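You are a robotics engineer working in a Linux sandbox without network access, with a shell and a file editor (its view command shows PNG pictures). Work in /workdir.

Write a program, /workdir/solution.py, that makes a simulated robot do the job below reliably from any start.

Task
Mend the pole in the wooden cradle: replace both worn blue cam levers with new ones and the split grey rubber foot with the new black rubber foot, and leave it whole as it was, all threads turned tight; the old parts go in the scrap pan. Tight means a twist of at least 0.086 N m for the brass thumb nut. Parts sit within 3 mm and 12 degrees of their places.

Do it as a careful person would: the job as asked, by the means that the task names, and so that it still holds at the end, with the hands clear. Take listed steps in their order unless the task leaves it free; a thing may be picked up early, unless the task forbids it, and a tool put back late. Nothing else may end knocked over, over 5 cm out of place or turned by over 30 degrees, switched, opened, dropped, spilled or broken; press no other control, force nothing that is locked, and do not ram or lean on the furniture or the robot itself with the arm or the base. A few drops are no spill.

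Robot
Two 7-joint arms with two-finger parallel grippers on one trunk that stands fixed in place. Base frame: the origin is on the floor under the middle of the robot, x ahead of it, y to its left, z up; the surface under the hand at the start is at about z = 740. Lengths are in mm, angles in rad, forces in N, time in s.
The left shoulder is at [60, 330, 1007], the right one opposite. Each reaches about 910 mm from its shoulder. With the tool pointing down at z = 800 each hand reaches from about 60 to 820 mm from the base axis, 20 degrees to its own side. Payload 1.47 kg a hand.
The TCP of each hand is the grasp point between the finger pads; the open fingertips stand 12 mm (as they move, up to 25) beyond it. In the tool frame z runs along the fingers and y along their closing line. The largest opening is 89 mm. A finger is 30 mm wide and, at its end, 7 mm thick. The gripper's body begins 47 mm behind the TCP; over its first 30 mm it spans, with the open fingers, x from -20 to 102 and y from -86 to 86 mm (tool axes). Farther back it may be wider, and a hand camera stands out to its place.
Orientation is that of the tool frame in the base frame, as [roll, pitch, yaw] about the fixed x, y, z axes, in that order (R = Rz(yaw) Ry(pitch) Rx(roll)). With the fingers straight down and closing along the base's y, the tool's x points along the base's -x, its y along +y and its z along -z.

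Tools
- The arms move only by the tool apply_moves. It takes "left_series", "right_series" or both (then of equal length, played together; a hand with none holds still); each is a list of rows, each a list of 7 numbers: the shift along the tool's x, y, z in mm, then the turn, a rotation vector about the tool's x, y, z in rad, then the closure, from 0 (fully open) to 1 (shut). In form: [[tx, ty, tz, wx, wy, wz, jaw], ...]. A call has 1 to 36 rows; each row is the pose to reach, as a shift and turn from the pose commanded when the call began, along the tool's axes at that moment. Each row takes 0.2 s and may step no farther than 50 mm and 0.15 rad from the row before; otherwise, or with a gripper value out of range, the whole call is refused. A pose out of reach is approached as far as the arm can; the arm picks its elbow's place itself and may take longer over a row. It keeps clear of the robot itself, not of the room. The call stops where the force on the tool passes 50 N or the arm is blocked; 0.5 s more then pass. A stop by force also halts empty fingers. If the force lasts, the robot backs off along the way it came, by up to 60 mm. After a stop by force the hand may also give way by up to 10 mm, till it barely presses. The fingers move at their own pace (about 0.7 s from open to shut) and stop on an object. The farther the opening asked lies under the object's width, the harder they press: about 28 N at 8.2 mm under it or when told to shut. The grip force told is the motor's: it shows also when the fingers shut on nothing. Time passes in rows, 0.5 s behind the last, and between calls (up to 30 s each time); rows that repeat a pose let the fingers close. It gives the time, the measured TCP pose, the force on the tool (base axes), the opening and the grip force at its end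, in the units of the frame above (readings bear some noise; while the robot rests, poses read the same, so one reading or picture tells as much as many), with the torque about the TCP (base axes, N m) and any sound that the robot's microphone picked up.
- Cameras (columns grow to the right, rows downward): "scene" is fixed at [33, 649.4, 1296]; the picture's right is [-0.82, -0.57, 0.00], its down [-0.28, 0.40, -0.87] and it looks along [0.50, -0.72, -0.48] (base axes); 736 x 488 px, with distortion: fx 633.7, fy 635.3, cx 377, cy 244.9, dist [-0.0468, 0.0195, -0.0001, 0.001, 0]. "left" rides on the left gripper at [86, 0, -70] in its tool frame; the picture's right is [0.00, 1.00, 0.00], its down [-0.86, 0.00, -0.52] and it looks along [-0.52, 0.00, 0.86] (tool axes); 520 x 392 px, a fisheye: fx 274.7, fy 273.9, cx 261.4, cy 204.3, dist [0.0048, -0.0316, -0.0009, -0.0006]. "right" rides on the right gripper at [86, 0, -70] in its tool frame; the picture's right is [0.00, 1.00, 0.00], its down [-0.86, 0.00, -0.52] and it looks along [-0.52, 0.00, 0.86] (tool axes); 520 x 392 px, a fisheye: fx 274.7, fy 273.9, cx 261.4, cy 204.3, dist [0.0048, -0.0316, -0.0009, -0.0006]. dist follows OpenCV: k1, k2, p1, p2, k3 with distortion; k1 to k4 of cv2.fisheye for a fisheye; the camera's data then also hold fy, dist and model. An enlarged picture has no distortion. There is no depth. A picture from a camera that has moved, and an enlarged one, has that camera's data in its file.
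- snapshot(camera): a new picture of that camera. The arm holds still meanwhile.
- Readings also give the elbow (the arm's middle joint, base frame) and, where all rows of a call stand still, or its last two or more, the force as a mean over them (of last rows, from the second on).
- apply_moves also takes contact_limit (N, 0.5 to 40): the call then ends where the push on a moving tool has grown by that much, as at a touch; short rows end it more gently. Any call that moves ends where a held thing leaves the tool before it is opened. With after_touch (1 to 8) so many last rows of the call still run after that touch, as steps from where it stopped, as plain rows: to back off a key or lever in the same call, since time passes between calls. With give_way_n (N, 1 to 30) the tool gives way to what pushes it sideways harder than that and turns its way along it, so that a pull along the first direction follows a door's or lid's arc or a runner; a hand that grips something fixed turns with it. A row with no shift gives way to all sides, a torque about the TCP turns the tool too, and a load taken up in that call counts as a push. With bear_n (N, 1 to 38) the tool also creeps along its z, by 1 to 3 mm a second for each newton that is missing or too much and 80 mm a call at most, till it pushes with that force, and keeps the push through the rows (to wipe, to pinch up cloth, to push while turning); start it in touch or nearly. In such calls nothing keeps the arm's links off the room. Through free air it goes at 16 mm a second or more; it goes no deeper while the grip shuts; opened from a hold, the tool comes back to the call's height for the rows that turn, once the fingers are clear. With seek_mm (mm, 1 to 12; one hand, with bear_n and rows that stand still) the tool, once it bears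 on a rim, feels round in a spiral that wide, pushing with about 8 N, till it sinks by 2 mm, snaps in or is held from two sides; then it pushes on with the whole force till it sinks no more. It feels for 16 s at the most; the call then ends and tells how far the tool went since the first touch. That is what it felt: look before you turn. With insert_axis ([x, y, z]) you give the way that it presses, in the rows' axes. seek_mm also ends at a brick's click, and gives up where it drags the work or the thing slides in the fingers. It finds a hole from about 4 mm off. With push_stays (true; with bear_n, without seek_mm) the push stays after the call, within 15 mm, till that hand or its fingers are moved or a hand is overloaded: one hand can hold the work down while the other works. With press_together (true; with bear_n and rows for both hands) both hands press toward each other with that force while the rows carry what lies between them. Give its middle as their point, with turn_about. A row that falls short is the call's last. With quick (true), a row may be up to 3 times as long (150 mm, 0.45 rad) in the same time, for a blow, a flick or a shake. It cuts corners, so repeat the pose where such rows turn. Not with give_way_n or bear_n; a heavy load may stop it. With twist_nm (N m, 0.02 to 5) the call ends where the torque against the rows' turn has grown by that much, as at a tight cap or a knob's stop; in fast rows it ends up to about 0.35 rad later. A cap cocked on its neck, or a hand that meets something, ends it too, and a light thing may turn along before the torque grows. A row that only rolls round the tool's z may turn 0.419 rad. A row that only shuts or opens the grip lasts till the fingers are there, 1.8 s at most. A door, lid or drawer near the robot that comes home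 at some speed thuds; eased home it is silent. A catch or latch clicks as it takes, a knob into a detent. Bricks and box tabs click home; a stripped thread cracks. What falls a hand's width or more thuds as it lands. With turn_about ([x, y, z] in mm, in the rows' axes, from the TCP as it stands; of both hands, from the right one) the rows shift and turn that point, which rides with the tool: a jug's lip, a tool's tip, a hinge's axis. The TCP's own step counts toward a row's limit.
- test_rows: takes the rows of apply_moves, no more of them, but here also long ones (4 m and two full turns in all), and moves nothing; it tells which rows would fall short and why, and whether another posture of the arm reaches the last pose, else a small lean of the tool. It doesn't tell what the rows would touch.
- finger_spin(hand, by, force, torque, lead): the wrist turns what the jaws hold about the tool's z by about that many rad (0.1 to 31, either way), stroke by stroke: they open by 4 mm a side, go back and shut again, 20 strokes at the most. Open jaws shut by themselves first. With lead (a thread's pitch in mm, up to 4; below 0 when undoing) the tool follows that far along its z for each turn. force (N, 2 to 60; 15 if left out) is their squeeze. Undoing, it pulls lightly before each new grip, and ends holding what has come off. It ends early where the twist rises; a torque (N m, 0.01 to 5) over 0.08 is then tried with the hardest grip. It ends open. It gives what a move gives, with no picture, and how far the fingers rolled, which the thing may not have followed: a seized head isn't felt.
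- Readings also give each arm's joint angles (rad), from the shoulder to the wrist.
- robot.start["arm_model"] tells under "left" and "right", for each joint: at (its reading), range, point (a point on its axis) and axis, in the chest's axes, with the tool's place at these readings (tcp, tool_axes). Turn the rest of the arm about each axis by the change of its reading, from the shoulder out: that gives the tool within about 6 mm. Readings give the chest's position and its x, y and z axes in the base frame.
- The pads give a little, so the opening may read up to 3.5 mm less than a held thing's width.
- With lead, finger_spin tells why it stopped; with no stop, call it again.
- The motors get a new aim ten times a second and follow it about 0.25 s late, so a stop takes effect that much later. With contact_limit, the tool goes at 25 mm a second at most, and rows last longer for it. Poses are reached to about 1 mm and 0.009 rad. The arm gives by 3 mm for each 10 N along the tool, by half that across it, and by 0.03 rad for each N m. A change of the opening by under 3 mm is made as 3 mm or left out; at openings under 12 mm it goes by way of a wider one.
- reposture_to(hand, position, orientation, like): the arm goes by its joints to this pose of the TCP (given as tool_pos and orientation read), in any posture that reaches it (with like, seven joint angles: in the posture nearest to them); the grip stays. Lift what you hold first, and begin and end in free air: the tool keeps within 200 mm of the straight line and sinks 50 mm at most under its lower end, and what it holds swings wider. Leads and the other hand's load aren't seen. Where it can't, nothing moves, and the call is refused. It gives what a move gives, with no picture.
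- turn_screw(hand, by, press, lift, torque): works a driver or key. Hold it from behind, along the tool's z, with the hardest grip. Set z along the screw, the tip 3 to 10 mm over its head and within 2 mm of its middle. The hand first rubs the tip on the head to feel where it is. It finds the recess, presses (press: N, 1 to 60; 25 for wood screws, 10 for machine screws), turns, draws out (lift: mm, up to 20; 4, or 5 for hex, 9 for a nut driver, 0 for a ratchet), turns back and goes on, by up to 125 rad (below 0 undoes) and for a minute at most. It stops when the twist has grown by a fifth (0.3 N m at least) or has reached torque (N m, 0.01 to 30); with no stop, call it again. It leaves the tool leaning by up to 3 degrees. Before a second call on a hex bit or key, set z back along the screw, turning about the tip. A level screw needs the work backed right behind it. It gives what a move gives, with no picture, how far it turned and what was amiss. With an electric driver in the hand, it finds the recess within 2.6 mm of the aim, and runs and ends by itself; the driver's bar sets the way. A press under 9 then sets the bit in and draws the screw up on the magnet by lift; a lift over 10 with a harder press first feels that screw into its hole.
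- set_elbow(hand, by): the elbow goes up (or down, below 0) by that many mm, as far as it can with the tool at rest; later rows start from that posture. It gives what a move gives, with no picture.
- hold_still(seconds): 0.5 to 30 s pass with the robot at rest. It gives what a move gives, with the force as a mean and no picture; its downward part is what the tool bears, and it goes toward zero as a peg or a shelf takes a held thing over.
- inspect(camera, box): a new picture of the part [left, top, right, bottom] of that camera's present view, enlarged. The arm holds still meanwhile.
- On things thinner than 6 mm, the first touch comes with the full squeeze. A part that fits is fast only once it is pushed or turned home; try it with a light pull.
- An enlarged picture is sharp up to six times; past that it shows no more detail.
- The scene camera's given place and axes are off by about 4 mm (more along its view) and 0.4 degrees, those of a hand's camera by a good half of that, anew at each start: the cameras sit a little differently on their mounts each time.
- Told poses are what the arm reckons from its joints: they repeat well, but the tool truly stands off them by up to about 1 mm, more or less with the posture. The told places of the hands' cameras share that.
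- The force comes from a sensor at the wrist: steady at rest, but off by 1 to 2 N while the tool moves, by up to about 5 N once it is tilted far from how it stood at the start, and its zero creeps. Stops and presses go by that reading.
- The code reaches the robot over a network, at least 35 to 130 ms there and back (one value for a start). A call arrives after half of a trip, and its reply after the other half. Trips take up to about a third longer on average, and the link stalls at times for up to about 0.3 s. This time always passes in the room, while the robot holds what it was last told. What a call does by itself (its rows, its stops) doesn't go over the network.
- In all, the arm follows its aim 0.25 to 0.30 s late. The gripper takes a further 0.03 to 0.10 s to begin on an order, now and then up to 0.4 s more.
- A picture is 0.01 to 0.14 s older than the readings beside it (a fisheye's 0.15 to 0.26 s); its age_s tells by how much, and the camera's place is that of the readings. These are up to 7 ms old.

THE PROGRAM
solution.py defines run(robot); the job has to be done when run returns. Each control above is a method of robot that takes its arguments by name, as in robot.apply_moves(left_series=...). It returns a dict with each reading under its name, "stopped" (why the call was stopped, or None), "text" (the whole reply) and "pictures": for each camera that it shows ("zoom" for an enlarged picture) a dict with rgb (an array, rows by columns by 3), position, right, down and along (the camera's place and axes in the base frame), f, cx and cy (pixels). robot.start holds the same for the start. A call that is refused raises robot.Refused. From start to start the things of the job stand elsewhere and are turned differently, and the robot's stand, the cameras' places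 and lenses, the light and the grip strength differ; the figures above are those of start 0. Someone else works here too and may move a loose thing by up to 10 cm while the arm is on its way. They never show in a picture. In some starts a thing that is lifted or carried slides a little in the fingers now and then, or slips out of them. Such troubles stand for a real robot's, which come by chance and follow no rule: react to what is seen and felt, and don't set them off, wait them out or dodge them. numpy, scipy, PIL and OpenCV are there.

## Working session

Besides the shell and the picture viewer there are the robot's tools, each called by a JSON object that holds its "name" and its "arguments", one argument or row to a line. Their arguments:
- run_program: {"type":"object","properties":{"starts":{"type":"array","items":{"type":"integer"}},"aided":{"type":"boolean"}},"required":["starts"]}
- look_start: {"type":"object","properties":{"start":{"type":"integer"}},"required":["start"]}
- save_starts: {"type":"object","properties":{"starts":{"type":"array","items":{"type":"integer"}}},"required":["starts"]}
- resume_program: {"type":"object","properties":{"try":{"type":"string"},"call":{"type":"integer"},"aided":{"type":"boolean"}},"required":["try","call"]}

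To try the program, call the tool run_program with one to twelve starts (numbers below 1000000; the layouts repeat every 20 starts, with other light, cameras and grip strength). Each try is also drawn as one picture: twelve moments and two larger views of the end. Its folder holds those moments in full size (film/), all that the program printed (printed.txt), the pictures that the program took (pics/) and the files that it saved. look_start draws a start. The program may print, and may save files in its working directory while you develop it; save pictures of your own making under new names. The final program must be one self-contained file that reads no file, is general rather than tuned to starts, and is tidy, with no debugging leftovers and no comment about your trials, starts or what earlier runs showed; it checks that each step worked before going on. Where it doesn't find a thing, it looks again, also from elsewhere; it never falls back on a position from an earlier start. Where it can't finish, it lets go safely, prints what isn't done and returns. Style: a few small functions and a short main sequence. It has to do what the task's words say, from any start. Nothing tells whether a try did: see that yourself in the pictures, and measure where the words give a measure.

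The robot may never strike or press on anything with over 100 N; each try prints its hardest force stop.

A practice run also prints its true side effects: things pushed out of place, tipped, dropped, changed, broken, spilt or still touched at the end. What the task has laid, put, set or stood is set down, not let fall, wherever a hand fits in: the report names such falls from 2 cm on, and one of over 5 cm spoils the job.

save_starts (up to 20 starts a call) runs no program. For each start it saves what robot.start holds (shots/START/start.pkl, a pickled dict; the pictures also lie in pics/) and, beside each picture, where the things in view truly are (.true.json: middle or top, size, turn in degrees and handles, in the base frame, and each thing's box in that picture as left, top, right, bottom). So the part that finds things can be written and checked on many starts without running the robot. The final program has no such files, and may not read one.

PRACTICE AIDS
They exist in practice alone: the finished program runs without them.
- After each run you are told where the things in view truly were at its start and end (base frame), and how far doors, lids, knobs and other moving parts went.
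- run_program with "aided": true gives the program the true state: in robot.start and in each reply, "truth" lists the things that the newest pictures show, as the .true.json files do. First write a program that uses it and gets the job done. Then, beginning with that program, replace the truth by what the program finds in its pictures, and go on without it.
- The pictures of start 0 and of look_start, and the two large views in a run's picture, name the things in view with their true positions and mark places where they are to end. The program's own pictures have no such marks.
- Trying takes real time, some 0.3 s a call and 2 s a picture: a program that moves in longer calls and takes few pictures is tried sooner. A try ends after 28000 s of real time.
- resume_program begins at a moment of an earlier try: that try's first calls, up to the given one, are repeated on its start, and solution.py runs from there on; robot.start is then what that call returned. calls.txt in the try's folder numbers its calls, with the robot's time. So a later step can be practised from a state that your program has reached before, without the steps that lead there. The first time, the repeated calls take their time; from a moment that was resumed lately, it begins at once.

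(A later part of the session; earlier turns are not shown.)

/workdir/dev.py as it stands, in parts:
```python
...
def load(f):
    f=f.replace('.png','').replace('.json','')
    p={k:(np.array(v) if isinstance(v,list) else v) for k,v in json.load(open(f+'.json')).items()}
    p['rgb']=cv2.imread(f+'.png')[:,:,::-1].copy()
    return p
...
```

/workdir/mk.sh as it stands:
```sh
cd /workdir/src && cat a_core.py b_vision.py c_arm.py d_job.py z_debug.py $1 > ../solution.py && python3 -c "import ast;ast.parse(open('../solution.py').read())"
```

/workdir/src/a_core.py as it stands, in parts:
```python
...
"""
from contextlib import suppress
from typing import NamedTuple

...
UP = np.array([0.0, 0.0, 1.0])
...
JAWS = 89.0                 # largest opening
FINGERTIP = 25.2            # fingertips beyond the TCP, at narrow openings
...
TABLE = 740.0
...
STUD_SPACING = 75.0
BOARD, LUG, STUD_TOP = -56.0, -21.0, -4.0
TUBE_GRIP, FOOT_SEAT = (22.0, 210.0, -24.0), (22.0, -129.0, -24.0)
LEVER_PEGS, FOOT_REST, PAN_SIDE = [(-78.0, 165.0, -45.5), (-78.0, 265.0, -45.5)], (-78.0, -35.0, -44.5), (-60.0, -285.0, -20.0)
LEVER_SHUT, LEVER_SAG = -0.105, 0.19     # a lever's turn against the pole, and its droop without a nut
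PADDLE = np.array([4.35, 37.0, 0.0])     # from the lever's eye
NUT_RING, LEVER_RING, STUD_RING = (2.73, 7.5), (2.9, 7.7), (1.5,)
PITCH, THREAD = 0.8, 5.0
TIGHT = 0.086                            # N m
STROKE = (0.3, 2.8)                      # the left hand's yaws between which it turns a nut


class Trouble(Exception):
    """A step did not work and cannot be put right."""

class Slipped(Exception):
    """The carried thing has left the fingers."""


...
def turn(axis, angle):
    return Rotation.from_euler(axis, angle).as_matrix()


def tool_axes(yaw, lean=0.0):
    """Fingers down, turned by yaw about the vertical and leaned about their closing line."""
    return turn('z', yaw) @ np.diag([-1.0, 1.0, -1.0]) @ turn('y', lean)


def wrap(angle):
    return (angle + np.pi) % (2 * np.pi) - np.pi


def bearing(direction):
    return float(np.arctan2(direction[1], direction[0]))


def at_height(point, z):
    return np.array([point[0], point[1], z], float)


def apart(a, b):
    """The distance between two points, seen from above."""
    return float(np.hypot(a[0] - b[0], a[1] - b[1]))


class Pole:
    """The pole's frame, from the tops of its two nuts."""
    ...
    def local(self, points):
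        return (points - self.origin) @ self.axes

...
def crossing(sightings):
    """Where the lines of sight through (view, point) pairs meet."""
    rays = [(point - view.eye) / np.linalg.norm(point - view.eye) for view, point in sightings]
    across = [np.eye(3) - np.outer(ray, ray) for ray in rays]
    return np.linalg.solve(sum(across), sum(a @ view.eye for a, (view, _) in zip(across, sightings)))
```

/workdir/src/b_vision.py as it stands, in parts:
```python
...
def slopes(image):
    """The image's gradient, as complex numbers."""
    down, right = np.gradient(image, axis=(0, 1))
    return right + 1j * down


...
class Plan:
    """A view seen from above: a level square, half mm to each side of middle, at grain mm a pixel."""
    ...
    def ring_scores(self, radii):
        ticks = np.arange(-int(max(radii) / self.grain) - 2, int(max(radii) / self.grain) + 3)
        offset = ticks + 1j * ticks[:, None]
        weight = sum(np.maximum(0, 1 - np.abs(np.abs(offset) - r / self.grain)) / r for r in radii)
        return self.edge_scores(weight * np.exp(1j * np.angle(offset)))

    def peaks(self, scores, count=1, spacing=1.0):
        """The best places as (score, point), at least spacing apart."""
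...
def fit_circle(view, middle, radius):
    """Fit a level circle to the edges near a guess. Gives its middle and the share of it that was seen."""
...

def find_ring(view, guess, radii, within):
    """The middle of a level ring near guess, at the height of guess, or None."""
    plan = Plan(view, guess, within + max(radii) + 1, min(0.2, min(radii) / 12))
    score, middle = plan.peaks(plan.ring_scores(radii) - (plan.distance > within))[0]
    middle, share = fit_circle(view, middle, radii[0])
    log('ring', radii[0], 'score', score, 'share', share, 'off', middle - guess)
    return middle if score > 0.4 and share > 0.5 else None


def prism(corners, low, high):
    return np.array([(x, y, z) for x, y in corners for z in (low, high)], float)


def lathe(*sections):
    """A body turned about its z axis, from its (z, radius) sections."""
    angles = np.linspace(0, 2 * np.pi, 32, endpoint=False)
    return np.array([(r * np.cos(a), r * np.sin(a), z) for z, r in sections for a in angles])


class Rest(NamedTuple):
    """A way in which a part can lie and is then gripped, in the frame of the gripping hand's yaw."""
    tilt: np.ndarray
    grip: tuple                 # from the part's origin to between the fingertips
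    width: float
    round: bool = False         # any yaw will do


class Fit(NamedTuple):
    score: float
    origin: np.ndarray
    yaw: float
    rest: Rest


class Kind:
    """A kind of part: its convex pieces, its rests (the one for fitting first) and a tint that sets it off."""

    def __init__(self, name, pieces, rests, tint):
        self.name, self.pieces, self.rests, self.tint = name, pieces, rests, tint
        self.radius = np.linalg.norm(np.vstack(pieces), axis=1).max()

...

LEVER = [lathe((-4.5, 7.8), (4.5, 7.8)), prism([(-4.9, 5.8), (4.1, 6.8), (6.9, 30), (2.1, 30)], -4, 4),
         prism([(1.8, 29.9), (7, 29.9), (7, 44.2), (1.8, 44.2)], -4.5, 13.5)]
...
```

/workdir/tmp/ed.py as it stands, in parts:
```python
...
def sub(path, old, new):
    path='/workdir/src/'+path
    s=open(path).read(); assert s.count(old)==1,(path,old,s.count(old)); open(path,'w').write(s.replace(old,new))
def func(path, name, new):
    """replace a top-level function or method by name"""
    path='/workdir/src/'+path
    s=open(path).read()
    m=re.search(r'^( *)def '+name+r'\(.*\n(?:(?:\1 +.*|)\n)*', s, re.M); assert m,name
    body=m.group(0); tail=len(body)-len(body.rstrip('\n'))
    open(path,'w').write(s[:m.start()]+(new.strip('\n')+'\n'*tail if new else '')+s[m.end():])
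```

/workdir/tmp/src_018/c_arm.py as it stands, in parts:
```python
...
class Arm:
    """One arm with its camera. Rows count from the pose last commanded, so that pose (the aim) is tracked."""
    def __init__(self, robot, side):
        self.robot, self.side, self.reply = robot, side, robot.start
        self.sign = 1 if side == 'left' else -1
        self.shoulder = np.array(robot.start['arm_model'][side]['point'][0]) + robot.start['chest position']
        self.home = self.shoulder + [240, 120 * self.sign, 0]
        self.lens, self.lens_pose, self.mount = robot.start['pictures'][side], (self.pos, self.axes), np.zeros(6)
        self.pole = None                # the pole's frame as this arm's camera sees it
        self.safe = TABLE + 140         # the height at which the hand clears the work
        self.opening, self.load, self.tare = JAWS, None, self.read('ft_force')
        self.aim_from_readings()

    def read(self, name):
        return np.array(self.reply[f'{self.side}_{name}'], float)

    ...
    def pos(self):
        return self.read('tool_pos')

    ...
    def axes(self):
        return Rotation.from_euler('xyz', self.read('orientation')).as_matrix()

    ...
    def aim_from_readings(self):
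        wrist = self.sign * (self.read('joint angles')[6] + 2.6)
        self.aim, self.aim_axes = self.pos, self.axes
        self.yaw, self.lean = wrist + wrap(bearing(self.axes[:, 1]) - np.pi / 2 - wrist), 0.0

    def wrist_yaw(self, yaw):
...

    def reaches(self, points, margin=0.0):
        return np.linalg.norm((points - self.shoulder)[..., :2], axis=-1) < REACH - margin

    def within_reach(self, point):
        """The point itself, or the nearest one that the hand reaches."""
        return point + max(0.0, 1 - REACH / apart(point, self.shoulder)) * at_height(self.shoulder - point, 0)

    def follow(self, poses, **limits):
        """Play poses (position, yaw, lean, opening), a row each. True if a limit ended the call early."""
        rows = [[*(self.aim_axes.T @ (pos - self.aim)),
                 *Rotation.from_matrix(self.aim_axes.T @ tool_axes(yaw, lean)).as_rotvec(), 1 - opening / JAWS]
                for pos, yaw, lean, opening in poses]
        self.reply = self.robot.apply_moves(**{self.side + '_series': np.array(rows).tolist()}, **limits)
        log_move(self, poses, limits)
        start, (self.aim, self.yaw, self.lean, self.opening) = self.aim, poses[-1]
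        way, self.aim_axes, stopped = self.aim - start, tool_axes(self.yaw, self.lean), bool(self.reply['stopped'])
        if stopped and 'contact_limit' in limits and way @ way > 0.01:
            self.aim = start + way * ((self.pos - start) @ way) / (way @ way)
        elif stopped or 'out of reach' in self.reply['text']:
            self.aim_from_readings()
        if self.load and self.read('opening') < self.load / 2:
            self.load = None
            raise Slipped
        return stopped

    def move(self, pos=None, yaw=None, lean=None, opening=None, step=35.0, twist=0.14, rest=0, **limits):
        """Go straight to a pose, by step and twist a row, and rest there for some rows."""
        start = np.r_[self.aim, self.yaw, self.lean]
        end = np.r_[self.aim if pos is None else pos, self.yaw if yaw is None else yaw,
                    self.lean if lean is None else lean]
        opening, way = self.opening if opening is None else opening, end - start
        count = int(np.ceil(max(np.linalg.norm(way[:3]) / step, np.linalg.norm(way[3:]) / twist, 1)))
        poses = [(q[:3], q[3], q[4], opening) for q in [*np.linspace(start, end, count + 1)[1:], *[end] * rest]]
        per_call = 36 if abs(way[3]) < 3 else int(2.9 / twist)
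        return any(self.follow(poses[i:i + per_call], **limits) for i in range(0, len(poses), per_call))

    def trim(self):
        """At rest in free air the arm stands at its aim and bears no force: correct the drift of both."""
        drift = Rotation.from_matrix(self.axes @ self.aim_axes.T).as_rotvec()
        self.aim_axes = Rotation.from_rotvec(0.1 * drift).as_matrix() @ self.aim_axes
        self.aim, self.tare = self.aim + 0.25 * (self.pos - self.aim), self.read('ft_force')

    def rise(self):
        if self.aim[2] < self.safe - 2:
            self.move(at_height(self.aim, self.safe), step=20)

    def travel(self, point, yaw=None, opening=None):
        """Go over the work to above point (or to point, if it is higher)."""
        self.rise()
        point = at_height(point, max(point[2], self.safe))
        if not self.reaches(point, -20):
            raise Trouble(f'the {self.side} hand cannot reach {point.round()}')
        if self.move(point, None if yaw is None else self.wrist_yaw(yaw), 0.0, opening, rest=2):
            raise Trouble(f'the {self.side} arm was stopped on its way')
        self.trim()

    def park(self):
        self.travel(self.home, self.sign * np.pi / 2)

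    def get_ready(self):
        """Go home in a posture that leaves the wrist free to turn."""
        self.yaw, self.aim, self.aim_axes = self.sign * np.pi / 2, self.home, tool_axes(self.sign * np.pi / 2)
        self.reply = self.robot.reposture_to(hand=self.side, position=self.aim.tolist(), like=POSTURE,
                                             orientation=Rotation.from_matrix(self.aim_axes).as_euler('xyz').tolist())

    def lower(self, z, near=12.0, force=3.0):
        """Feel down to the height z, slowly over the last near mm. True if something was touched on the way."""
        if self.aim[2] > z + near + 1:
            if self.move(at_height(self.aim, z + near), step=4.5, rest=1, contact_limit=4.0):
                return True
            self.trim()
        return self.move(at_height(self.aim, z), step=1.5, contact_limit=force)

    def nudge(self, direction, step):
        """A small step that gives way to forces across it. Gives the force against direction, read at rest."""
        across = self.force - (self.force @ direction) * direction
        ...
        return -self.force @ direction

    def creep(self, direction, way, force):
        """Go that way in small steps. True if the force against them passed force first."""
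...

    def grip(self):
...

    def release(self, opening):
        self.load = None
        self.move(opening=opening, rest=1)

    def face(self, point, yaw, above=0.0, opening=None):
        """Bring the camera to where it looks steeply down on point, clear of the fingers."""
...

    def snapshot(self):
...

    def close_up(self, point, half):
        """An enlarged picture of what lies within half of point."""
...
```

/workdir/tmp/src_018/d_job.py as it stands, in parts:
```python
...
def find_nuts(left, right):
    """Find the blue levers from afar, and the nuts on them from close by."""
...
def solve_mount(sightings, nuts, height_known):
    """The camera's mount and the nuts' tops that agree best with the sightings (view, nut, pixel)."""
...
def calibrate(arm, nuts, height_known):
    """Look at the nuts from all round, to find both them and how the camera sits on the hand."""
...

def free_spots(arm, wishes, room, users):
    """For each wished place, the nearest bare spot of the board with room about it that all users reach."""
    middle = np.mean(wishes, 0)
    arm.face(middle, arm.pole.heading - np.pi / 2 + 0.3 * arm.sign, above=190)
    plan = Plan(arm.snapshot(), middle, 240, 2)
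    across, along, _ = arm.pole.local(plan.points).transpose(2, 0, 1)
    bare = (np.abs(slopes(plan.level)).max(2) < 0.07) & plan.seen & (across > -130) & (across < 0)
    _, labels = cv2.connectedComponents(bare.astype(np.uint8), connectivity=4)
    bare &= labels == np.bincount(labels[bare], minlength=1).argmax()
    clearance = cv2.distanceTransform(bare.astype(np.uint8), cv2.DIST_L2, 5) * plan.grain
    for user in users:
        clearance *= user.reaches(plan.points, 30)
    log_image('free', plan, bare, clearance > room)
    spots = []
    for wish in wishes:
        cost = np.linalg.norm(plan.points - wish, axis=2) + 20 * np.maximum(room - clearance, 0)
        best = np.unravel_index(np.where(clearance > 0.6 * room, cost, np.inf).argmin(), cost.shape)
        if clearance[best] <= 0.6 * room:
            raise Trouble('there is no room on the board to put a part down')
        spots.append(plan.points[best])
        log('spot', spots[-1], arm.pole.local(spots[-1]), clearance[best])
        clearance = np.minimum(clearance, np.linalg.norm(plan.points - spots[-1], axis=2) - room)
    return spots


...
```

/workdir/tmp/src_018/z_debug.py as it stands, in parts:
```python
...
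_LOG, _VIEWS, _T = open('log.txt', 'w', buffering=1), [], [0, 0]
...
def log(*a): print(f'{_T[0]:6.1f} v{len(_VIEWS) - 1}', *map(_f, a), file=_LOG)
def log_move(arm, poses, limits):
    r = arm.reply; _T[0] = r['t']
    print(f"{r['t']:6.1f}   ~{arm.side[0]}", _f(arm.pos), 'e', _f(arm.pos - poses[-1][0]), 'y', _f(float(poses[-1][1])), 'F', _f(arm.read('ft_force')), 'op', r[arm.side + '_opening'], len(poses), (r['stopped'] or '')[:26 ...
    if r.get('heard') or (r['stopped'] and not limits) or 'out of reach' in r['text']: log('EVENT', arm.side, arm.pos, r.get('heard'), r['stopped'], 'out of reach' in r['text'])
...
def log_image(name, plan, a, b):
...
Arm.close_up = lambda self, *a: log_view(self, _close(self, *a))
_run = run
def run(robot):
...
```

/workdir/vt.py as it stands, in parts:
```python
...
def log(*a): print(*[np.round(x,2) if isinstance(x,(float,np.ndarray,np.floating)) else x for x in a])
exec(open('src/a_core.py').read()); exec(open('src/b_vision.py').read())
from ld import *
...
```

```bash
cd /workdir; python3 - <<'E'
exec(open('tmp/ed.py').read())
# ---- core
sub('a_core.py','from contextlib import suppress\n','from contextlib import contextmanager, suppress\n')
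sub('a_core.py','''BOARD, LUG, STUD_TOP = -56.0, -21.0, -4.0
TUBE_GRIP, FOOT_SEAT = (22.0, 210.0, -24.0), (22.0, -129.0, -24.0)
LEVER_PEGS, FOOT_REST, PAN_SIDE = [(-78.0, 165.0, -45.5), (-78.0, 265.0, -45.5)], (-78.0, -35.0, -44.5), (-60.0, -285.0, -20.0)
LEVER_SHUT, LEVER_SAG = -0.105, 0.19     # a lever's turn against the pole, and its droop without a nut
PADDLE = np.array([4.35, 37.0, 0.0])     # from the lever's eye
NUT_RING, LEVER_RING, STUD_RING = (2.73, 7.5), (2.9, 7.7), (1.5,)
PITCH, THREAD = 0.8, 5.0
TIGHT = 0.086                            # N m
STROKE = (0.3, 2.8)                      # the left hand's yaws between which it turns a nut
''','''BOARD, LOOSE, ON_POLE, LUG, STUD_TOP = -56.0, -48.0, -32.0, -21.0, -1.8
TUBE_GRIP, FOOT_GRIP, FOOT_SEAT = (22.0, 210.0, -24.0), (22.0, -135.0, -24.0), (22.0, -129.0, -24.0)
SPARE_LEVERS, SPARE_FOOT = [(-78.0, 183.0, LOOSE), (-78.0, 283.0, LOOSE)], (-78.0, -35.0, LOOSE)   # first places to look
PAN_SIDE, PAN_RADIUS, PAN_DEPTH = (-60.0, -285.0, -20.0), 63.0, 34.0
LEVER_SHUT = -0.105                      # a fitted lever's turn against the pole
NUT_RING, LEVER_RING, STUD_RING = (2.73, 7.5), (2.9, 7.7), (1.5,)
PITCH, THREAD = 0.8, 5.0
TIGHT = 0.086                            # N m
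STROKE = (0.3, 2.8)                      # the left hand's yaws between which it turns a nut
''')
sub('a_core.py','''class Slipped(Exception):
    """The carried thing has left the fingers."""
''','''class Lost(Trouble):
    """A part is nowhere to be seen."""


class Slipped(Trouble):
    """The carried part has left the fingers."""


def tries(complaint, count=6):
    """Count the tries of a step, and give up after the last."""
    yield from range(count)
    raise Trouble(complaint)
''')
sub('a_core.py','''def apart(a, b):''','''def apart(a, b):''')
sub('a_core.py','''    return np.linalg.solve(sum(across), sum(a @ view.eye for a, (view, _) in zip(across, sightings)))''','''    return np.linalg.solve(sum(across), sum(a @ view.eye for a, (view, _) in zip(across, sightings)))''')
# ---- vision
func('b_vision.py','find_ring','''
def find_ring(view, guess, radii, within):
    """The middle of a level ring near guess, at the height of guess, or None."""
    plan = Plan(view, guess, within + max(radii) + 1, min(0.2, min(radii) / 12))
    score, middle = plan.peaks(plan.ring_scores(radii) - (plan.distance > within))[0]
    middle, share = fit_circle(view, middle, radii[0])
    log('ring', radii[0], 'score', score, 'share', share, 'off', middle - guess)
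    return middle if score > 0.4 and share > 0.5 else None


def locate_ring(views, guess, radii, within=10):
    """The middle of a level ring on which three views from different sides agree, or else two; or None."""
    sightings = [(view, find_ring(view, guess, radii, within)) for view in views]
    sightings = [sighting for sighting in sightings if sighting[1] is not None]
    for count in (3, 2):
        meetings = [(max(apart(view.slide(ring, crossing(group)[2]), crossing(group)) for view, ring in group), crossing(group))
                    for group in combinations(sightings, count)]
        miss, middle = min(meetings, key=lambda meeting: meeting[0], default=(np.inf, None))
        log('meeting', count, miss, middle)
        if miss < 1.0:
            return middle
    return None
''')
sub('a_core.py','from typing import','from itertools import combinations\nfrom typing import')
s=open('src/b_vision.py').read()
s=s[:s.index('LEVER = [lathe')]+'''LEVER = [piece - [0, 18, 0] for piece in (lathe((-4.5, 7.8), (4.5, 7.8)),
                                          prism([(-4.9, 5.8), (4.1, 6.8), (6.9, 30), (2.1, 30)], -4, 4),
                                          prism([(1.8, 29.9), (7, 29.9), (7, 44.2), (1.8, 44.2)], -4.5, 13.5))]
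LEVER_RESTS = [Rest(turn('z', -np.pi / 2), (19, -4.35, 6.1), 5.5),                  # upright,
               Rest(turn('x', -0.215) @ turn('y', -np.pi / 2), (0, 0, -3.2), 52),   # on either side,
               Rest(turn('z', np.pi) @ turn('y', np.pi / 2), (0, 0, -7), 52),
               Rest(turn('x', 0.234) @ turn('y', np.pi), (0, 0, -9.4), 52)]         # on its back
DROOPING = Rest(turn('z', -np.pi / 2) @ turn('x', -0.19), (21.2, -4.35, 5.2), 5.5)  # on a stud without a nut
LEVER_HOLE = Hole(np.array([0, -18, 4.5]), LEVER_RING)
FOOT = [lathe((18, 9.1), (-7, 10.7)), lathe((-7, 10.7), (-12, 11.9), (-15, 11.8), (-18, 9.6))]
FOOT_RESTS = [Rest(turn('y', -np.pi / 2), (5, 0, -6.7), 19), Rest(np.eye(3), (0, 0, -12), 19, True)]
NUT_RESTS = [Rest(np.eye(3), (0, 0, -1.7), 15.5, True), Rest(turn('y', -np.pi / 2), (0, 0, -6.7), 15.5)]

NUT = Kind('nut', [lathe((-6, 7.7), (6, 7.7))], NUT_RESTS, lambda r, g, b: 5 * (g - b), Hole(6 * UP, NUT_RING))
OLD_LEVER = Kind('old lever', LEVER, LEVER_RESTS, lambda r, g, b: 6 * (b - np.maximum(r, g)), LEVER_HOLE)
NEW_LEVER = Kind('new lever', LEVER, LEVER_RESTS, lambda r, g, b: 4 * np.minimum(r, b), LEVER_HOLE)
OLD_FOOT = Kind('old foot', FOOT, FOOT_RESTS, lambda r, g, b: 8 * np.minimum(r, b))
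NEW_FOOT = Kind('new foot', FOOT, FOOT_RESTS, lambda r, g, b: -3 * g)
'''
open('src/b_vision.py','w').write(s)
sub('b_vision.py','''class Fit(NamedTuple):
    score: float
    origin: np.ndarray
    yaw: float
    rest: Rest
''','''class Hole(NamedTuple):
    top: np.ndarray             # from the part's origin
    radii: tuple


class Fit(NamedTuple):
    score: float
    origin: np.ndarray
    yaw: float
    rest: Rest

    def at(self, point):
        return self.origin + turn('z', self.yaw) @ self.rest.tilt @ point
''')
sub('b_vision.py','''    def __init__(self, name, pieces, rests, tint):
        self.name, self.pieces, self.rests, self.tint = name, pieces, rests, tint
''','''    def __init__(self, name, pieces, rests, tint, hole=None):
        self.name, self.pieces, self.rests, self.tint, self.hole = name, pieces, rests, tint, hole
''')
func('b_vision.py','lies','')
func('b_vision.py','locate','''
    def locate(self, views, guess, rest, within):
        """Its best fit in this rest near guess, from views from different sides: first roughly, then finely."""
        fit = Fit(0.0, guess, 0.0, rest)
        for turns, reach, grain in ((CIRCLE, within, 1.0), (CIRCLE, 6, 0.8), (np.linspace(-0.09, 0.09, 7), 3, 0.4)):
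            lies = [(fit.yaw + angle, rest) for angle in ([0.0] if rest.round else turns)]
            best = max(zip(*(self.fits(view, fit.origin, lies, reach, grain) for view in views)),
                       key=lambda fits: sum(one.score for one in fits))
            clear = [(view, one.origin) for view, one in zip(views, best) if one.score >= 0.6 * np.median([one.score for one in best])]
            origin = crossing(clear) if len(clear) > 1 else guess
            fit = best[0]._replace(score=np.mean([one.score for one in best]), origin=origin)
            if fit.score < 0.2 or abs(origin[2] - guess[2]) > 50:
                return fit._replace(score=0.0, origin=guess)
        return fit
''')
sub('b_vision.py','''class Rest(NamedTuple):''','''CIRCLE = np.linspace(0, 2 * np.pi, 48, endpoint=False)


class Rest(NamedTuple):''')
# ---- arms
sub('c_arm.py','''        self.pole = None                # the pole's frame as this arm's camera sees it
''','''        self.other, self.pole = None, None      # the other arm, and the pole's frame as this arm's camera sees it
''')
sub('c_arm.py','''        self.safe = TABLE + 140         # the''','''        self.safe = TABLE + 140                 # the''')
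sub('c_arm.py','''        self.yaw, self.lean = wrist + wrap(bearing(self.axes[:, 1]) - np.pi / 2 - wrist), 0.0
''','''        self.yaw, lean = wrist + wrap(bearing(self.axes[:, 1]) - np.pi / 2 - wrist), np.arcsin(self.axes[2, 0])
        self.lean = lean if abs(lean) > 0.04 else 0.0
''')
sub('c_arm.py','''    def reaches(self''','''    def turns_to(self, yaw):
        return abs(wrap(yaw - 2.6 * self.sign)) < 2.4

    def reaches(self''')
sub('c_arm.py','''        self.reply = self.robot.apply_moves(''','''        self.reply = self.other.reply = self.robot.apply_moves(''')
sub('c_arm.py','''        if self.load and self.read('opening') < self.load / 2:
            self.load = None
            raise Slipped
''','''        if self.load and self.read('opening') < self.load.width / 2:
            log('EVENT SLIPPED', self.load.kind.name, self.pole.local(self.pos))
            self.load.place, self.load, self.opening = self.pos, None, 26
            raise Slipped('a part slipped out of the fingers')
''')
sub('c_arm.py','''abs(way[3]) < 3 else''','''np.linalg.norm(way[3:]) < 3 else''')
sub('c_arm.py','''        """Go over the work to above point (or to point, if it is higher)."""
        self.rise()
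''','''        """Go over the work to above point (or to point, if it is higher). The other hand, if free, makes way."""
        if point is not self.home and self.other.opening > 0:
            self.other.park()
        self.rise()
''')
sub('c_arm.py','''        self.travel(self.home, self.sign * np.pi / 2)
''','''        if apart(self.aim, self.home) > 10:
            self.travel(self.home, self.sign * np.pi / 2)
''')
sub('c_arm.py','''    def release(self''','''    def carry(self, part, origin):
        """Note that the fingers hold this part, whose origin is there."""
        self.load, part.width, part.held = part, self.read('opening'), self.axes.T @ (origin - self.pos)

    def release(self''')
s=open('src/c_arm.py').read()
s+='''
    def look_round(self, point, half):
        """Enlarged pictures of a place under the hand from three sides, as the hand turns."""
        views = []
        for yaw in (0.4, 2.2, 4.0) if abs(self.yaw) < 2.2 else (4.0, 2.2, 0.4):
            self.move(yaw=self.sign * yaw, twist=0.4, rest=2)
            views.append(self.close_up(point, half))
        return views
'''
open('src/c_arm.py','w').write(s)
# ---- job
s=open('src/d_job.py').read()
s=s[:s.index('def free_spots')]+'''def free_spot(arm, along, room, shared=False):
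    """A bare spot of the board, with room about it, near this place along the pole. Both arms reach a shared one."""
    wish = arm.pole.at(-70, along, BOARD)
    arm.face(wish, arm.pole.heading - np.pi / 2 + 0.3 * arm.sign, above=190)
    plan = Plan(arm.snapshot(), wish, 240, 2)
    across = arm.pole.local(plan.points)[..., 0]
    bare = (np.abs(slopes(plan.level)).max(2) < 0.07) & plan.seen & (across > -130) & (across < 0)
    _, labels = cv2.connectedComponents(bare.astype(np.uint8), connectivity=4)
    bare &= labels == np.bincount(labels[bare], minlength=1).argmax()
    clearance = cv2.distanceTransform(bare.astype(np.uint8), cv2.DIST_L2, 5) * plan.grain
    for user in (arm, arm.other) if shared else (arm,):
        clearance *= user.reaches(plan.points, 30)
    log_image('free', plan, bare, clearance > room)
    if clearance.max() <= 0.6 * room:
        raise Trouble('there is no room on the board to put a part down')
    cost = np.where(clearance > 0.6 * room, plan.distance + 20 * np.maximum(room - clearance, 0), np.inf)
    log('spot', arm.pole.local(plan.points.reshape(-1, 3)[cost.argmin()]), clearance.ravel()[cost.argmin()])
    return plan.points.reshape(-1, 3)[cost.argmin()]


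def survey(left, right):
    """Find the pole and calibrate both cameras. One touch on the board settles all heights."""
    left.get_ready()
    right.get_ready()
    sightings, nuts = calibrate(left, find_nuts(left, right), False)
    spot = free_spot(left, 40, 25)
    left.travel(spot, np.pi / 2, 0.0)
    if not left.lower(spot[2] + FINGERTIP - 14, near=28):
        raise Trouble('the board is not where it was seen')
    log('board', left.pos[2] - FINGERTIP, spot[2])
    nuts[:, 2] = left.pos[2] - FINGERTIP - BOARD
    left.mount, nuts = solve_mount(sightings, nuts, True)
    left.pole, left.safe = Pole(nuts), nuts[0, 2] + 55
    left.park()
    calibrate(right, nuts, True)


# ---------------------------------------------------------------- loose parts

class Part:
    """A part and where it was last. In the hand it has a width, and its origin is at held in the tool's frame."""

    def __init__(self, kind, place):
        self.kind, self.place, self.width, self.held = kind, place, None, None


def examine(arm, kind, guess, rests, within=20):
    """How a part of this kind lies near guess, or None."""
    arm.travel(arm.within_reach(guess), opening=JAWS)
    views = arm.look_round(guess, kind.radius + within + 5)
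    fits = [kind.locate(views, guess, rest, within) for rest in rests]
    log('examine', kind.name, np.array([fit.score for fit in fits]) * 10, arm.pole.local(guess))
    if kind.hole and rests[0] is kind.rests[0] and fits[0].score > 0.35:
        top = fits[0].at(kind.hole.top)
        ring = locate_ring(views, top, kind.hole.radii, 4)
        log('hole', None if ring is None else ring - top)
        fits[0] = (fits[0]._replace(score=0.0) if ring is None
                   else fits[0]._replace(score=fits[0].score + 0.1, origin=fits[0].origin + ring - top))
    fit = max(fits, key=lambda fit: fit.score)
    log('seen', kind.name, fit.score, 'rest', [f is fit for f in fits].index(True), arm.pole.local(fit.origin), 'yaw', wrap(fit.yaw - arm.pole.heading))
    return fit if fit.score > 0.45 else None


def on_pole(arm, fit):
    return fit is not None and arm.pole.local(fit.origin)[2] > ON_POLE


def likely_places(arm, part):
    """Where the part was last, then whatever looks like it in wide views of the bench, the nearest first."""
    pole, kind = arm.pole, part.kind
    places = [at_height(part.place, pole.origin[2] + LOOSE)]
    yield places[0]
    bench = [pole.at(across, along, LOOSE) for across in (-220, -60, 100) for along in range(-330, 400, 160)]
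    lies = [(yaw, rest) for rest in kind.rests for yaw in ([0.0] if rest.round else CIRCLE)]
    for middle in sorted(places + bench, key=lambda point: apart(point, places[0])):
        looker = min((arm, arm.other), key=lambda one: apart(one.shoulder, middle))
        looker.face(middle, pole.heading * looker.sign, above=190, opening=JAWS)
        fits, known = kind.fits(looker.snapshot(), middle, lies, 120, 1.2, count=3), len(places)
        for fit in sorted(fits, key=lambda fit: -fit.score):
            if fit.score > 0.35 and len(places) < known + 3 and min(apart(fit.origin, place) for place in places) > 12:
                log('wide', kind.name, fit.score, pole.local(fit.origin))
                places.append(fit.origin)
                yield fit.origin


def find(arm, part, pan=None):
    """Find the part, or its twin, off the pole and outside the pan. Gives a hand that reaches it, and its fit."""
    def scrapped(point):
        return pan is not None and apart(point, pan) < PAN_RADIUS - 10

    for place in likely_places(arm, part):
        hand = arm if arm.reaches(place) else arm.other
        if hand.reaches(place) and not scrapped(place):
            fit = examine(hand, part.kind, place, part.kind.rests)
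            if fit and not on_pole(hand, fit) and not scrapped(fit.origin):
                part.place = fit.origin
                return hand, fit
    raise Lost(f'the {part.kind.name} is nowhere to be seen')


def pick(arm, part, fit, slide=0.0, flip=0.0):
    """Grip the part as it lies, the fingers slid sideways or flipped round if need be. True if it is held."""
    point = fit.origin + turn('z', fit.yaw) @ np.add(fit.rest.grip, (slide, 0, FINGERTIP))
    opening = 1.1 * fit.rest.width + 13
    arm.travel(point, fit.yaw + flip, opening)
    if arm.lower(point[2]):
        arm.move(arm.aim + UP)
    if arm.pos[2] < point[2] + 5 and abs(arm.grip() - fit.rest.width) < 2 + 0.15 * fit.rest.width:
        log('picked', part.kind.name, arm.pos - point, arm.read('opening'), slide, flip)
        arm.carry(part, fit.origin)
        return True
    log('EVENT missed', part.kind.name, arm.pos - point, arm.read('opening'))
    arm.release(opening)
    return False


def set_down(arm, point, yaw, lean=0.0, doubt=10):
    """Put the carried part down on point, whose height is known to within doubt."""
    part = arm.load
    target = point + 8 * UP - tool_axes(yaw, lean) @ part.held
    arm.travel(target, yaw)
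    if lean:
        arm.move(lean=lean, rest=1)
    if not arm.lower(target[2] - doubt, near=2 * doubt, force=2.0):
        raise Trouble(f'nothing was felt under the {part.kind.name}')
    log('set down', arm.pos - target)
    arm.release(part.width + 11)
    part.place = point
    arm.rise()


def spot_for(arm, kind, near, shared=False):
    return free_spot(arm, arm.pole.local(near)[1], max(25, kind.radius + 8), shared)


def put_aside(arm):
    set_down(arm, spot_for(arm, arm.load.kind, arm.pos), arm.pole.heading * arm.sign)


def take(arm, part, pan=None):
    """Get the part into this hand. One that lies out of its reach is handed over by the board. Unless it is
    bound for the pan, one that lies awkwardly is moved first, and one that has fallen over is tipped upright."""
    failures = []
    for _ in tries(f'the {part.kind.name} cannot be picked up', 12):
        hand, fit = find(arm, part, pan)
        upright, misses = fit.rest is part.kind.rests[0], sum(apart(fit.origin, place) < 5 for place in failures)
        if fit.rest.round:
            fit = fit._replace(yaw=hand.pole.heading + np.pi / 2 + np.pi / 3 * (misses // 3))
        slide, flip = ((0, 9, -9) if upright else (-9, 9, 0))[misses % 3], 0.0 if hand.turns_to(fit.yaw) else np.pi
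        ready = hand is arm and (pan is not None or (upright and not slide and not flip))
        spot = None if ready else spot_for(hand, part.kind, fit.origin, shared=hand is not arm)
        if not pick(hand, part, fit, slide, flip):
            failures.append(fit.origin)
            continue
        hand.move(hand.aim + 14 * UP, step=3)
        if ready:
            return
        log('EVENT rearrange', part.kind.name, upright, slide, flip)
        if pan is None and not upright and slide < 0 and not flip:
            set_down(hand, spot, hand.pole.heading + np.pi / 2, lean=1.15)
        else:
            set_down(hand, spot, hand.pole.heading * arm.sign + flip)


def find_pan(arm):
    """The middle of the scrap pan's rim."""
    for shift in ((0, 0), (-120, 0), (0, -140), (120, 0), (0, 140)):
        middle = arm.pole.at(*np.add(PAN_SIDE, (*shift, 0)))
        arm.face(middle, arm.pole.heading - np.pi, above=230)
        plan = Plan(arm.snapshot(), middle, 260, 2)
        score, pan = plan.peaks(plan.ring_scores([PAN_RADIUS]))[0]
        log('pan', score, pan)
        if score > 0.55:
            return pan
    raise Trouble('the scrap pan was not found')


def scrap(arm, part, pan, aside):
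    """Lay the part in the pan, aside mm from its middle, and see that the pan is still there."""
    for _ in tries(f'the {part.kind.name} does not get into the pan'):
        try:
            if arm.load is not part:
                take(arm, part, pan)
            floor = pan + arm.pole.axes @ [aside if part.width < 30 else 0, 0, -PAN_DEPTH]
            set_down(arm, floor, arm.pole.heading - np.pi, doubt=28)
        except Slipped:
            continue
        except Lost:
            if apart(part.place, pan) < PAN_RADIUS + 40:    # it fell at the pan and lies nowhere else
                return
            raise
        pan = find_pan(arm)
        if apart(part.place, pan) < PAN_RADIUS - 10:
            return


# ---------------------------------------------------------------- studs and nuts

def measure(arm, guess, radii):
    """The middle of the ring under the hand, or None."""
    middle = locate_ring(arm.look_round(guess, 20), guess, radii)
    log('measured', radii[0], None if middle is None else arm.pole.local(middle))
    return middle


def measure_stud(arm, index):
    """The tip of a bare stud."""
    for attempt in tries('a stud is not to be seen', 3):
        arm.travel(arm.pole.stud(index) + arm.pole.axes @ [-15 * attempt, 0, 0], opening=26)
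        tip = measure(arm, arm.pole.stud(index, STUD_TOP), STUD_RING)
        if tip is not None:
            return tip


def nut_on_stud(arm, index):
    """The top of the nut on a stud, or None. The eye of a lever looks alike, but lies lower."""
    if apart(arm.aim, arm.pole.stud(index)) > 5:
        arm.travel(arm.pole.stud(index), opening=26)
    top = measure(arm, arm.pole.stud(index, THREAD / 2), NUT_RING)
    return top if top is not None and arm.pole.local(top)[2] > -6 else None


def put_over_stud(arm, tip, yaw, sink):
    """Lower the carried part till the stud with this tip is sink mm in its hole, and let go. Else put it aside."""
    part, hole = arm.load, arm.load.kind.hole
    top, thickness = part.held + tool_axes(0).T @ part.kind.rests[0].tilt @ hole.top, 2 * hole.top[2]
    hover = tip + (thickness + 10) * UP - tool_axes(yaw) @ (top + [10, 0, 0])
    arm.travel(hover, yaw)
    arm.move(hover, step=12, rest=2)
    view = arm.close_up(hover + tool_axes(yaw) @ (top + [5, 0, 8]), 22)
    stud, ring = find_ring(view, tip, STUD_RING, 4), find_ring(view, arm.pos + arm.axes @ top, hole.radii, 7)
    if stud is not None and ring is not None:
        sight = (ring - view.eye) / np.linalg.norm(ring - view.eye)
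        ring += sight * (sight @ (arm.pos + arm.axes @ top - ring))
        log('in hand', top, arm.axes.T @ (ring - arm.pos) - top, arm.axes.T @ (stud - tip))
        level = arm.pos + stud + thickness * UP - ring
        arm.move(level + 8 * UP, step=12, rest=1)
        arm.trim()
        arm.move(level + 4 * UP, rest=1)
        arm.creep(-UP, sink + 7, 2.5)
        depth = level[2] - arm.pos[2]
        log('over stud', 'miss', arm.axes.T @ (arm.pos - level), 'depth', depth, arm.force)
        if depth > 0.8 * sink - 1.1:
            return arm.release(part.width + 10)
        arm.creep(UP, max(depth, 0) + 4, 4.0)
    log('EVENT not over stud')
    return put_aside(arm)


def straddle_nut(arm, top):
    """Bring the open fingers down on both sides of a nut."""
    if arm.aim[2] > top[2] + 25:
        arm.travel(top, STROKE[1], 26)
        if arm.lower(top[2] + 17.3):
            raise Trouble('the fingers do not get round a nut')


def spin_nut(arm, top, rise):
    """Turn the nut whose top is at top, stroke by stroke, till it should have risen (or sunk) by rise."""
    start, end = STROKE if rise > 0 else STROKE[::-1]
    lead = PITCH * (end - start) / (2 * np.pi) * UP
    straddle_nut(arm, top)
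    for count in range(int(np.ceil(rise / lead[2]))):
        point = top + 17.3 * UP + count * lead
        arm.move(point, start, opening=26, twist=0.4, rest=1)
        poses = [(point + share * lead, start + share * (end - start), 0, 0) for share in (0, *np.linspace(0, 1, 8), 1, 1)]
        arm.follow(poses + [(point + lead, end, 0, 26)])


def tighten(arm, top):
    """Turn the nut down to its seat, then on in small steps till the twist, read at rest, is well over TIGHT."""
    straddle_nut(arm, top)
    for _ in tries('a nut does not turn tight', 12):
        arm.move(top + 17.3 * UP, STROKE[1], opening=26, twist=0.4, rest=1)
        zero, twists = arm.read('wrist_torque')[2], [0.0]
        arm.grip()
        seated = arm.move(yaw=STROKE[0] + 0.2, twist=0.1, twist_nm=TIGHT)
        while seated and len(twists) < 12 and min(twists[-2:]) < 1.5 * TIGHT:
            arm.move(yaw=arm.yaw - 0.04, rest=1)
            twists.append(arm.read('wrist_torque')[2] - zero)
        log('tighten', seated, STROKE[1] - arm.yaw, np.array(twists) * 10)
        arm.release(26)
        if min(twists[-2:]) >= 1.5 * TIGHT:
            return


def take_off_nut(arm, nut, index):
    """Run the nut up its thread till it rises no more, lift it off and put it on the board."""
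    spot = free_spot(arm, 35 + 65 * index, 25)
    top = last = seat = nut_on_stud(arm, index)
    if top is None:
        raise Trouble('a nut is not to be seen on its stud')
    for _ in tries('a nut does not come off its stud', 10):
        if top[2] - seat[2] < THREAD - 1.5 or top[2] - last[2] > 0.3:
            spin_nut(arm, top, max(seat[2] + THREAD - top[2], 0.6))
        else:
            with suppress(Slipped):
                lift_nut(arm, nut, top, spot)
        last, top = top, nut_on_stud(arm, index)
        if top is None:
            return


def lift_nut(arm, nut, top, spot):
    """Lift a loose nut and put it on spot. One that still hangs on its thread gets more turns instead."""
    straddle_nut(arm, top)
    arm.move(top + 17.3 * UP, STROKE[0], twist=0.4, rest=1)
    arm.grip()
    arm.carry(nut, top - 6 * UP)
    arm.creep(UP, 7, 4.0)
    log('nut lifted', arm.force)
    if arm.force[2] > -1.2:
        return set_down(arm, spot, STROKE[0])
    arm.creep(-UP, 7, 0.0)
    arm.release(26)
    return spin_nut(arm, top, 1.0)


def screw_on(arm, nut, index):
    """Put the nut on its stud, run it down onto the lever and turn it tight."""
    tip, top, tight = measure_stud(arm, index), None, False
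    for _ in tries('a nut does not go down on its lever', 10):
        height = None if top is None else top[2] - tip[2] + STUD_TOP
        if top is None:
            with suppress(Slipped):
                take(arm, nut)
                put_over_stud(arm, tip, STROKE[1], 12 + STUD_TOP - THREAD)
        elif height > THREAD / 2 and not tight:
            spin_nut(arm, top, 1 - min(height, THREAD))
        elif not tight:
            tighten(arm, top)
            tight = True
        elif height < THREAD / 2:
            return
        top = nut_on_stud(arm, index)


# ---------------------------------------------------------------- levers

def grip_pole(arm, place, yaw):
    """Shut the fingers on the pole at a place on its axis. True if it is as thick there as the tube or a foot."""
    point = arm.pole.at(*place) + 18 * UP
    arm.travel(point, yaw, 45)
    if arm.lower(point[2], force=4.0):
        raise Trouble(f'the {arm.side} hand does not get round the pole')
    return arm.grip() > 14.5


@contextmanager
def holding(arm, place):
    """Hold the pole meanwhile, so that it stays in its cradle."""
    if not grip_pole(arm, place, arm.pole.heading):
        raise Trouble(f'the {arm.side} hand gets no hold of the pole')
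    try:
        yield
    finally:
        arm.release(45)
        arm.park()


def lever_on_stud(arm, kind, index):
    """The fit of the lever that hangs on a stud, or None."""
    fit = examine(arm, kind, arm.pole.stud(index, LUG), [DROOPING], within=24)
    return fit if on_pole(arm, fit) and apart(fit.at(LEVER_HOLE.top), arm.pole.stud(index)) < 7 else None


def take_off_lever(left, right, lever, index):
    """The left hand lifts a lever off its stud while the right holds the pole, and lays it where both reach."""
    for attempt in tries('a lever does not come off its stud'):
        fit = lever_on_stud(left, lever.kind, index)
        if fit is None and attempt:
            return
        if fit is None:
            continue
        spot = free_spot(left, -100, 36, shared=True)
        with suppress(Slipped):
            with holding(right, FOOT_GRIP):
                if pick(left, lever, fit, flip=0.0 if left.turns_to(fit.yaw) else np.pi):
                    start = left.aim
                    if left.move(start + 22 * UP, step=1.5, contact_limit=8):
                        log('EVENT lever stays')
                        left.move(start, step=3)
                        left.release(20)
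            if left.load:
                set_down(left, spot, left.pole.heading)


def fit_lever(left, right, lever, index):
    """Put a new lever on a stud, its paddle along the pole."""
    tip, yaw = measure_stud(left, index), left.pole.heading + LEVER_SHUT
    for _ in tries('a new lever does not go onto its stud'):
        with suppress(Slipped):
            take(left, lever)
            put_over_stud(left, tip, yaw, STUD_TOP - LUG)
        fit = lever_on_stud(left, NEW_LEVER, index)
        if fit and abs(wrap(fit.yaw - yaw)) < 0.2:
            return
        if fit:
            take_off_lever(left, right, lever, index)


# ---------------------------------------------------------------- foot

def strain(right, left, direction, way):
    """Move the right hand along the pole by way, the left bearing what would shift the board. True at a snap."""
    start, snapped = right.pos, False
    for _ in range(60):
        force = right.nudge(direction, 3.0)
        snapped, borne = 'snap' in str(right.reply.get('heard')), left.force @ direction
        if not snapped and (force - borne > 9 or borne > force + 3):
            left.nudge(-direction, np.clip(0.6 * (force - borne - 3), -10, 5) if force > 3 else -0.6 * borne)
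            snapped = 'snap' in str(left.reply.get('heard'))
        log('strain', right.force, left.force, (right.pos - start) @ direction, snapped)
        if snapped or (right.pos - start) @ direction > way or force > 43:
            break
    for _ in range(12):
        loaded = max((left, right), key=lambda arm: np.linalg.norm(arm.force))
        if np.linalg.norm(loaded.force) > 3:
            loaded.move(loaded.aim + 0.45 * loaded.force * min(1, 10 / np.linalg.norm(loaded.force)), rest=1)
    log('eased', right.force, left.force)
    return snapped


def foot_on_tip(arm, kind):
    """The fit of the foot that is on the pole's tip, or None."""
    fit = examine(arm, kind, arm.pole.at(*FOOT_SEAT), FOOT_RESTS[:1], within=24)
    return fit._replace(yaw=arm.pole.heading - np.pi) if on_pole(arm, fit) else None


def pull_off_foot(left, right, foot):
    """Pull the foot off the tip. It ends in the right hand, unless it has slipped out."""
    along = right.pole.axes[:, 1]
    for _ in tries('the old foot does not come off', 4):
        with suppress(Slipped), holding(left, TUBE_GRIP):
            if not grip_pole(right, FOOT_GRIP, right.pole.heading - np.pi):
                return right.release(45)
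            start = right.pos
            right.carry(foot, foot.place)
            strain(right, left, -along, 36)
            if (start - right.pos) @ along > 33:
                return None
            right.release(45)


def push_on_foot(left, right, foot, seat, fit):
    """Push the foot home, from the hand or from where it hangs on the tip. False if it had to be drawn back."""
    along, yaw = right.pole.axes[:, 1], right.pole.heading - np.pi
    with holding(left, TUBE_GRIP):
        if fit and not pick(right, foot, fit):
            return False
        home = seat - tool_axes(yaw) @ foot.held
        if not fit:
            right.travel(home - 38 * along, yaw)
            right.lower(home[2])
            right.move(home - 6 * along, step=2, contact_limit=5)
        snapped = strain(right, left, along, 30)
        log('foot', right.pos - home, snapped)
        if snapped or (home - right.pos) @ along < 0.5:
            right.release(45)
            right.rise()
            return True
        strain(right, left, -along, 38 - (home - right.pos) @ along)
    put_aside(right)
    return False


def change_foot(left, right):
    pan, fit = find_pan(right), foot_on_tip(right, OLD_FOOT)
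    seat = fit.origin if fit else right.pole.at(*FOOT_SEAT)
    old, new = Part(OLD_FOOT, seat), Part(NEW_FOOT, right.pole.at(*SPARE_FOOT))
    pull_off_foot(left, right, old)
    scrap(right, old, pan, 26)
    fit = None
    for _ in tries('the new foot does not go home on the tip'):
        with suppress(Slipped):
            if not fit:
                take(right, new)
            if push_on_foot(left, right, new, seat, fit):
                log('foot check', foot_on_tip(right, NEW_FOOT) is not None)
                return
        fit = foot_on_tip(right, NEW_FOOT)


def change_levers(left, right):
    pole = left.pole
    nuts = [Part(NUT, pole.stud(index)) for index in (0, 1)]
    for index in (0, 1):
        take_off_nut(left, nuts[index], index)
    for index in (0, 1):
        old = Part(OLD_LEVER, pole.stud(index))
        take_off_lever(left, right, old, index)
        scrap(right, old, find_pan(right), -30 + 24 * index)
    for index in (0, 1):
        fit_lever(left, right, Part(NEW_LEVER, pole.at(*SPARE_LEVERS[index])), index)
    for index in (0, 1):
        screw_on(left, nuts[index], index)


# ---------------------------------------------------------------- the job

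def withdraw(arm):
    """Put down what the hand carries, let go and clear the work."""
    with suppress(Trouble, arm.robot.Refused):
        if arm.load and arm.aim[2] > arm.safe - 5:
            put_aside(arm)
    with suppress(Trouble, arm.robot.Refused):
        arm.release(max(arm.opening, arm.read('opening') + 15) if arm.read('opening') < JAWS - 15 else JAWS)
        arm.park()


def run(robot):
    left, right = Arm(robot, 'left'), Arm(robot, 'right')
    left.other, right.other = right, left
    to_do = [('finding the pole', survey), ('changing the levers', change_levers), ('changing the foot', change_foot)]
    try:
        while to_do:
            to_do[0][1](left, right)
            to_do.pop(0)
    except (Trouble, robot.Refused) as trouble:
        log_failure(robot, trouble)
        print(f'Not done: {", ".join(name for name, _ in to_do)} ({trouble}).')
    for arm in (right, left):
        withdraw(arm)
'''
open('src/d_job.py','w').write(s)
s=open('src/z_debug.py').read()
s=s[:s.index('_run = run')]+'''def log_failure(robot, e):
    import traceback
    where = [f.name for f in traceback.extract_tb(e.__traceback__)][1:]
    log('FAILED', repr(e), where); print('FAILED', where, _T[0])
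    for c in ('left', 'right', 'scene'): robot.snapshot(camera=c)
_run = run
def run(robot):
    try: _run(robot)
    finally: pickle.dump(_VIEWS, open('views.pkl', 'wb'))
'''
s=s.replace('''r.get('heard', ''), file=_LOG)''','''r.get('heard', ''), 'J', ' '.join(f'{v:.1f}' for v in arm.read('joint angles')), file=_LOG)''')
open('src/z_debug.py','w').write(s)
E
sh mk.sh; wc -l solution.py; cat > tmp/lint.py <<'E'
import ast,builtins,sys
t=ast.parse(open('/workdir/solution.py').read())
defs=set(dir(builtins))
for n in ast.walk(t):
    if isinstance(n,(ast.FunctionDef,ast.ClassDef)): defs.add(n.name)
    elif isinstance(n,ast.Name) and isinstance(n.ctx,ast.Store): defs.add(n.id)
    elif isinstance(n,ast.arg): defs.add(n.arg)
    elif isinstance(n,ast.alias): defs.add(n.asname or n.name)
    elif isinstance(n,ast.ExceptHandler) and n.name: defs.add(n.name)
used={n.id for n in ast.walk(t) if isinstance(n,ast.Name) and isinstance(n.ctx,ast.Load)}|{n.attr for n in ast.walk(t) if isinstance(n,ast.Attribute)}
print('undefined',{n.id for n in ast.walk(t) if isinstance(n,ast.Name) and isinstance(n.ctx,ast.Load)}-defs)
top=[x.id for n in t.body if isinstance(n,ast.Assign) for x in ast.walk(n) if isinstance(x,ast.Name) and isinstance(x.ctx,ast.Store)]+[n.name for n in ast.walk(t) if isinstance(n,(ast.FunctionDef,ast.ClassDef))]
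print('unused',set(top)-used-{'run','__init__'})
E
python3 tmp/lint.py
```

```text
1134 solution.py
undefined set()
unused set()
```

{"name": "run_program", "arguments": {
  "starts": [61,70]
}}

```text
start 61: the program ran to its end; ended at 1404 s after 760 calls; force stops 0; side effects: none; picture: runs/019_start61/film.png
truly, at the start (base frame, mm): white cam lever middle [560.0, 428.0, 770.0], turned -90.0 degrees; white cam lever middle [560.0, 328.0, 770.0], turned -90.0 degrees; brass thumb nut middle [636.0, 220.0, 805.0], turned -90.0 degrees; brass thumb nut middle [636.0, 145.0, 805.0], turned -90.0 degrees; black rubber foot middle [558.0, 110.0, 767.0], turned -90.0 degrees; worn blue cam lever middle [638.0, 238.0, 799.0], turned -90.0 degrees; worn blue cam lever middle [638.0, 163.0, 799.0], turned -90.0 degrees; split grey rubber foot middle [658.0, 16.0, 787.0], turned 180.0 degrees; scrap pan middle [611.0, -141.0, 773.0], turned 7.0 degrees
truly, at the end (base frame, mm): white cam lever middle [636.0, 237.0, 799.0], turned -92.0 degrees; white cam lever middle [636.0, 162.0, 799.0], turned -93.0 degrees; brass thumb nut middle [634.0, 219.0, 805.0], turned -34.0 degrees; brass thumb nut middle [634.0, 144.0, 805.0], turned -42.0 degrees; black rubber foot middle [655.0, 15.0, 787.0], turned 180.0 degrees; worn blue cam lever middle [590.0, -138.0, 768.0], turned 97.0 degrees; worn blue cam lever middle [565.0, -136.0, 768.0], turned 95.0 degrees; split grey rubber foot middle [622.0, -138.0, 769.0], turned 161.0 degrees; scrap pan middle [600.0, -142.0, 773.0], turned 6.0 degrees; teal hire pole middle [649.0, 334.0, 793.0], turned -90.0 degrees; green hiking shorts middle [679.0, -443.0, 773.0], its own corners (two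 of the hem, then the upper outer ends) [[631.0, -433.0, 741.0], [637.0, -550.0, 741.0], [746.0, -564.0, 745.0], [772.0, -415.0, 743.0]], the middle of its top edge [700.0, -519.0, 741.0], 19% lying open

start 70: the program ran to its end; ended at 1411 s after 804 calls; force stops 0; side effects: none; picture: runs/019_start70/film.png
truly, at the start (base frame, mm): white cam lever middle [460.0, 328.0, 770.0], turned -90.0 degrees; white cam lever middle [460.0, 228.0, 770.0], turned -90.0 degrees; brass thumb nut middle [536.0, 120.0, 805.0], turned -90.0 degrees; brass thumb nut middle [536.0, 45.0, 805.0], turned -90.0 degrees; black rubber foot middle [458.0, 10.0, 767.0], turned -90.0 degrees; worn blue cam lever middle [538.0, 138.0, 799.0], turned -90.0 degrees; worn blue cam lever middle [538.0, 63.0, 799.0], turned -90.0 degrees; split grey rubber foot middle [558.0, -84.0, 787.0], turned 180.0 degrees; scrap pan middle [409.0, -201.0, 773.0], turned 136.0 degrees; pole service board middle [508.0, 140.0, 769.0], turned -90.0 degrees; teal hire pole middle [550.0, 235.0, 793.0], turned -90.0 degrees
truly, at the end (base frame, mm): white cam lever middle [539.0, 136.0, 799.0], turned -91.0 degrees; white cam lever middle [539.0, 61.0, 799.0], turned -93.0 degrees; brass thumb nut middle [537.0, 119.0, 805.0], turned -52.0 degrees; brass thumb nut middle [537.0, 44.0, 805.0], turned -135.0 degrees; black rubber foot middle [558.0, -85.0, 787.0], turned 0.0 degrees; worn blue cam lever middle [402.0, -201.0, 768.0], turned 96.0 degrees; worn blue cam lever middle [379.0, -200.0, 768.0], turned 97.0 degrees; split grey rubber foot middle [432.0, -201.0, 769.0], turned 161.0 degrees; scrap pan middle [408.0, -202.0, 773.0], turned 136.0 degrees; teal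 hire pole middle [551.0, 233.0, 793.0], turned -90.0 degrees; green hiking shorts middle [579.0, -542.0, 773.0], its own corners (two of the hem, then the upper outer ends) [[531.0, -532.0, 741.0], [537.0, -649.0, 741.0], [646.0, -664.0, 745.0], [672.0, -515.0, 743.0]], the middle of its top edge [601.0, -619.0, 741.0], 19% lying open
```

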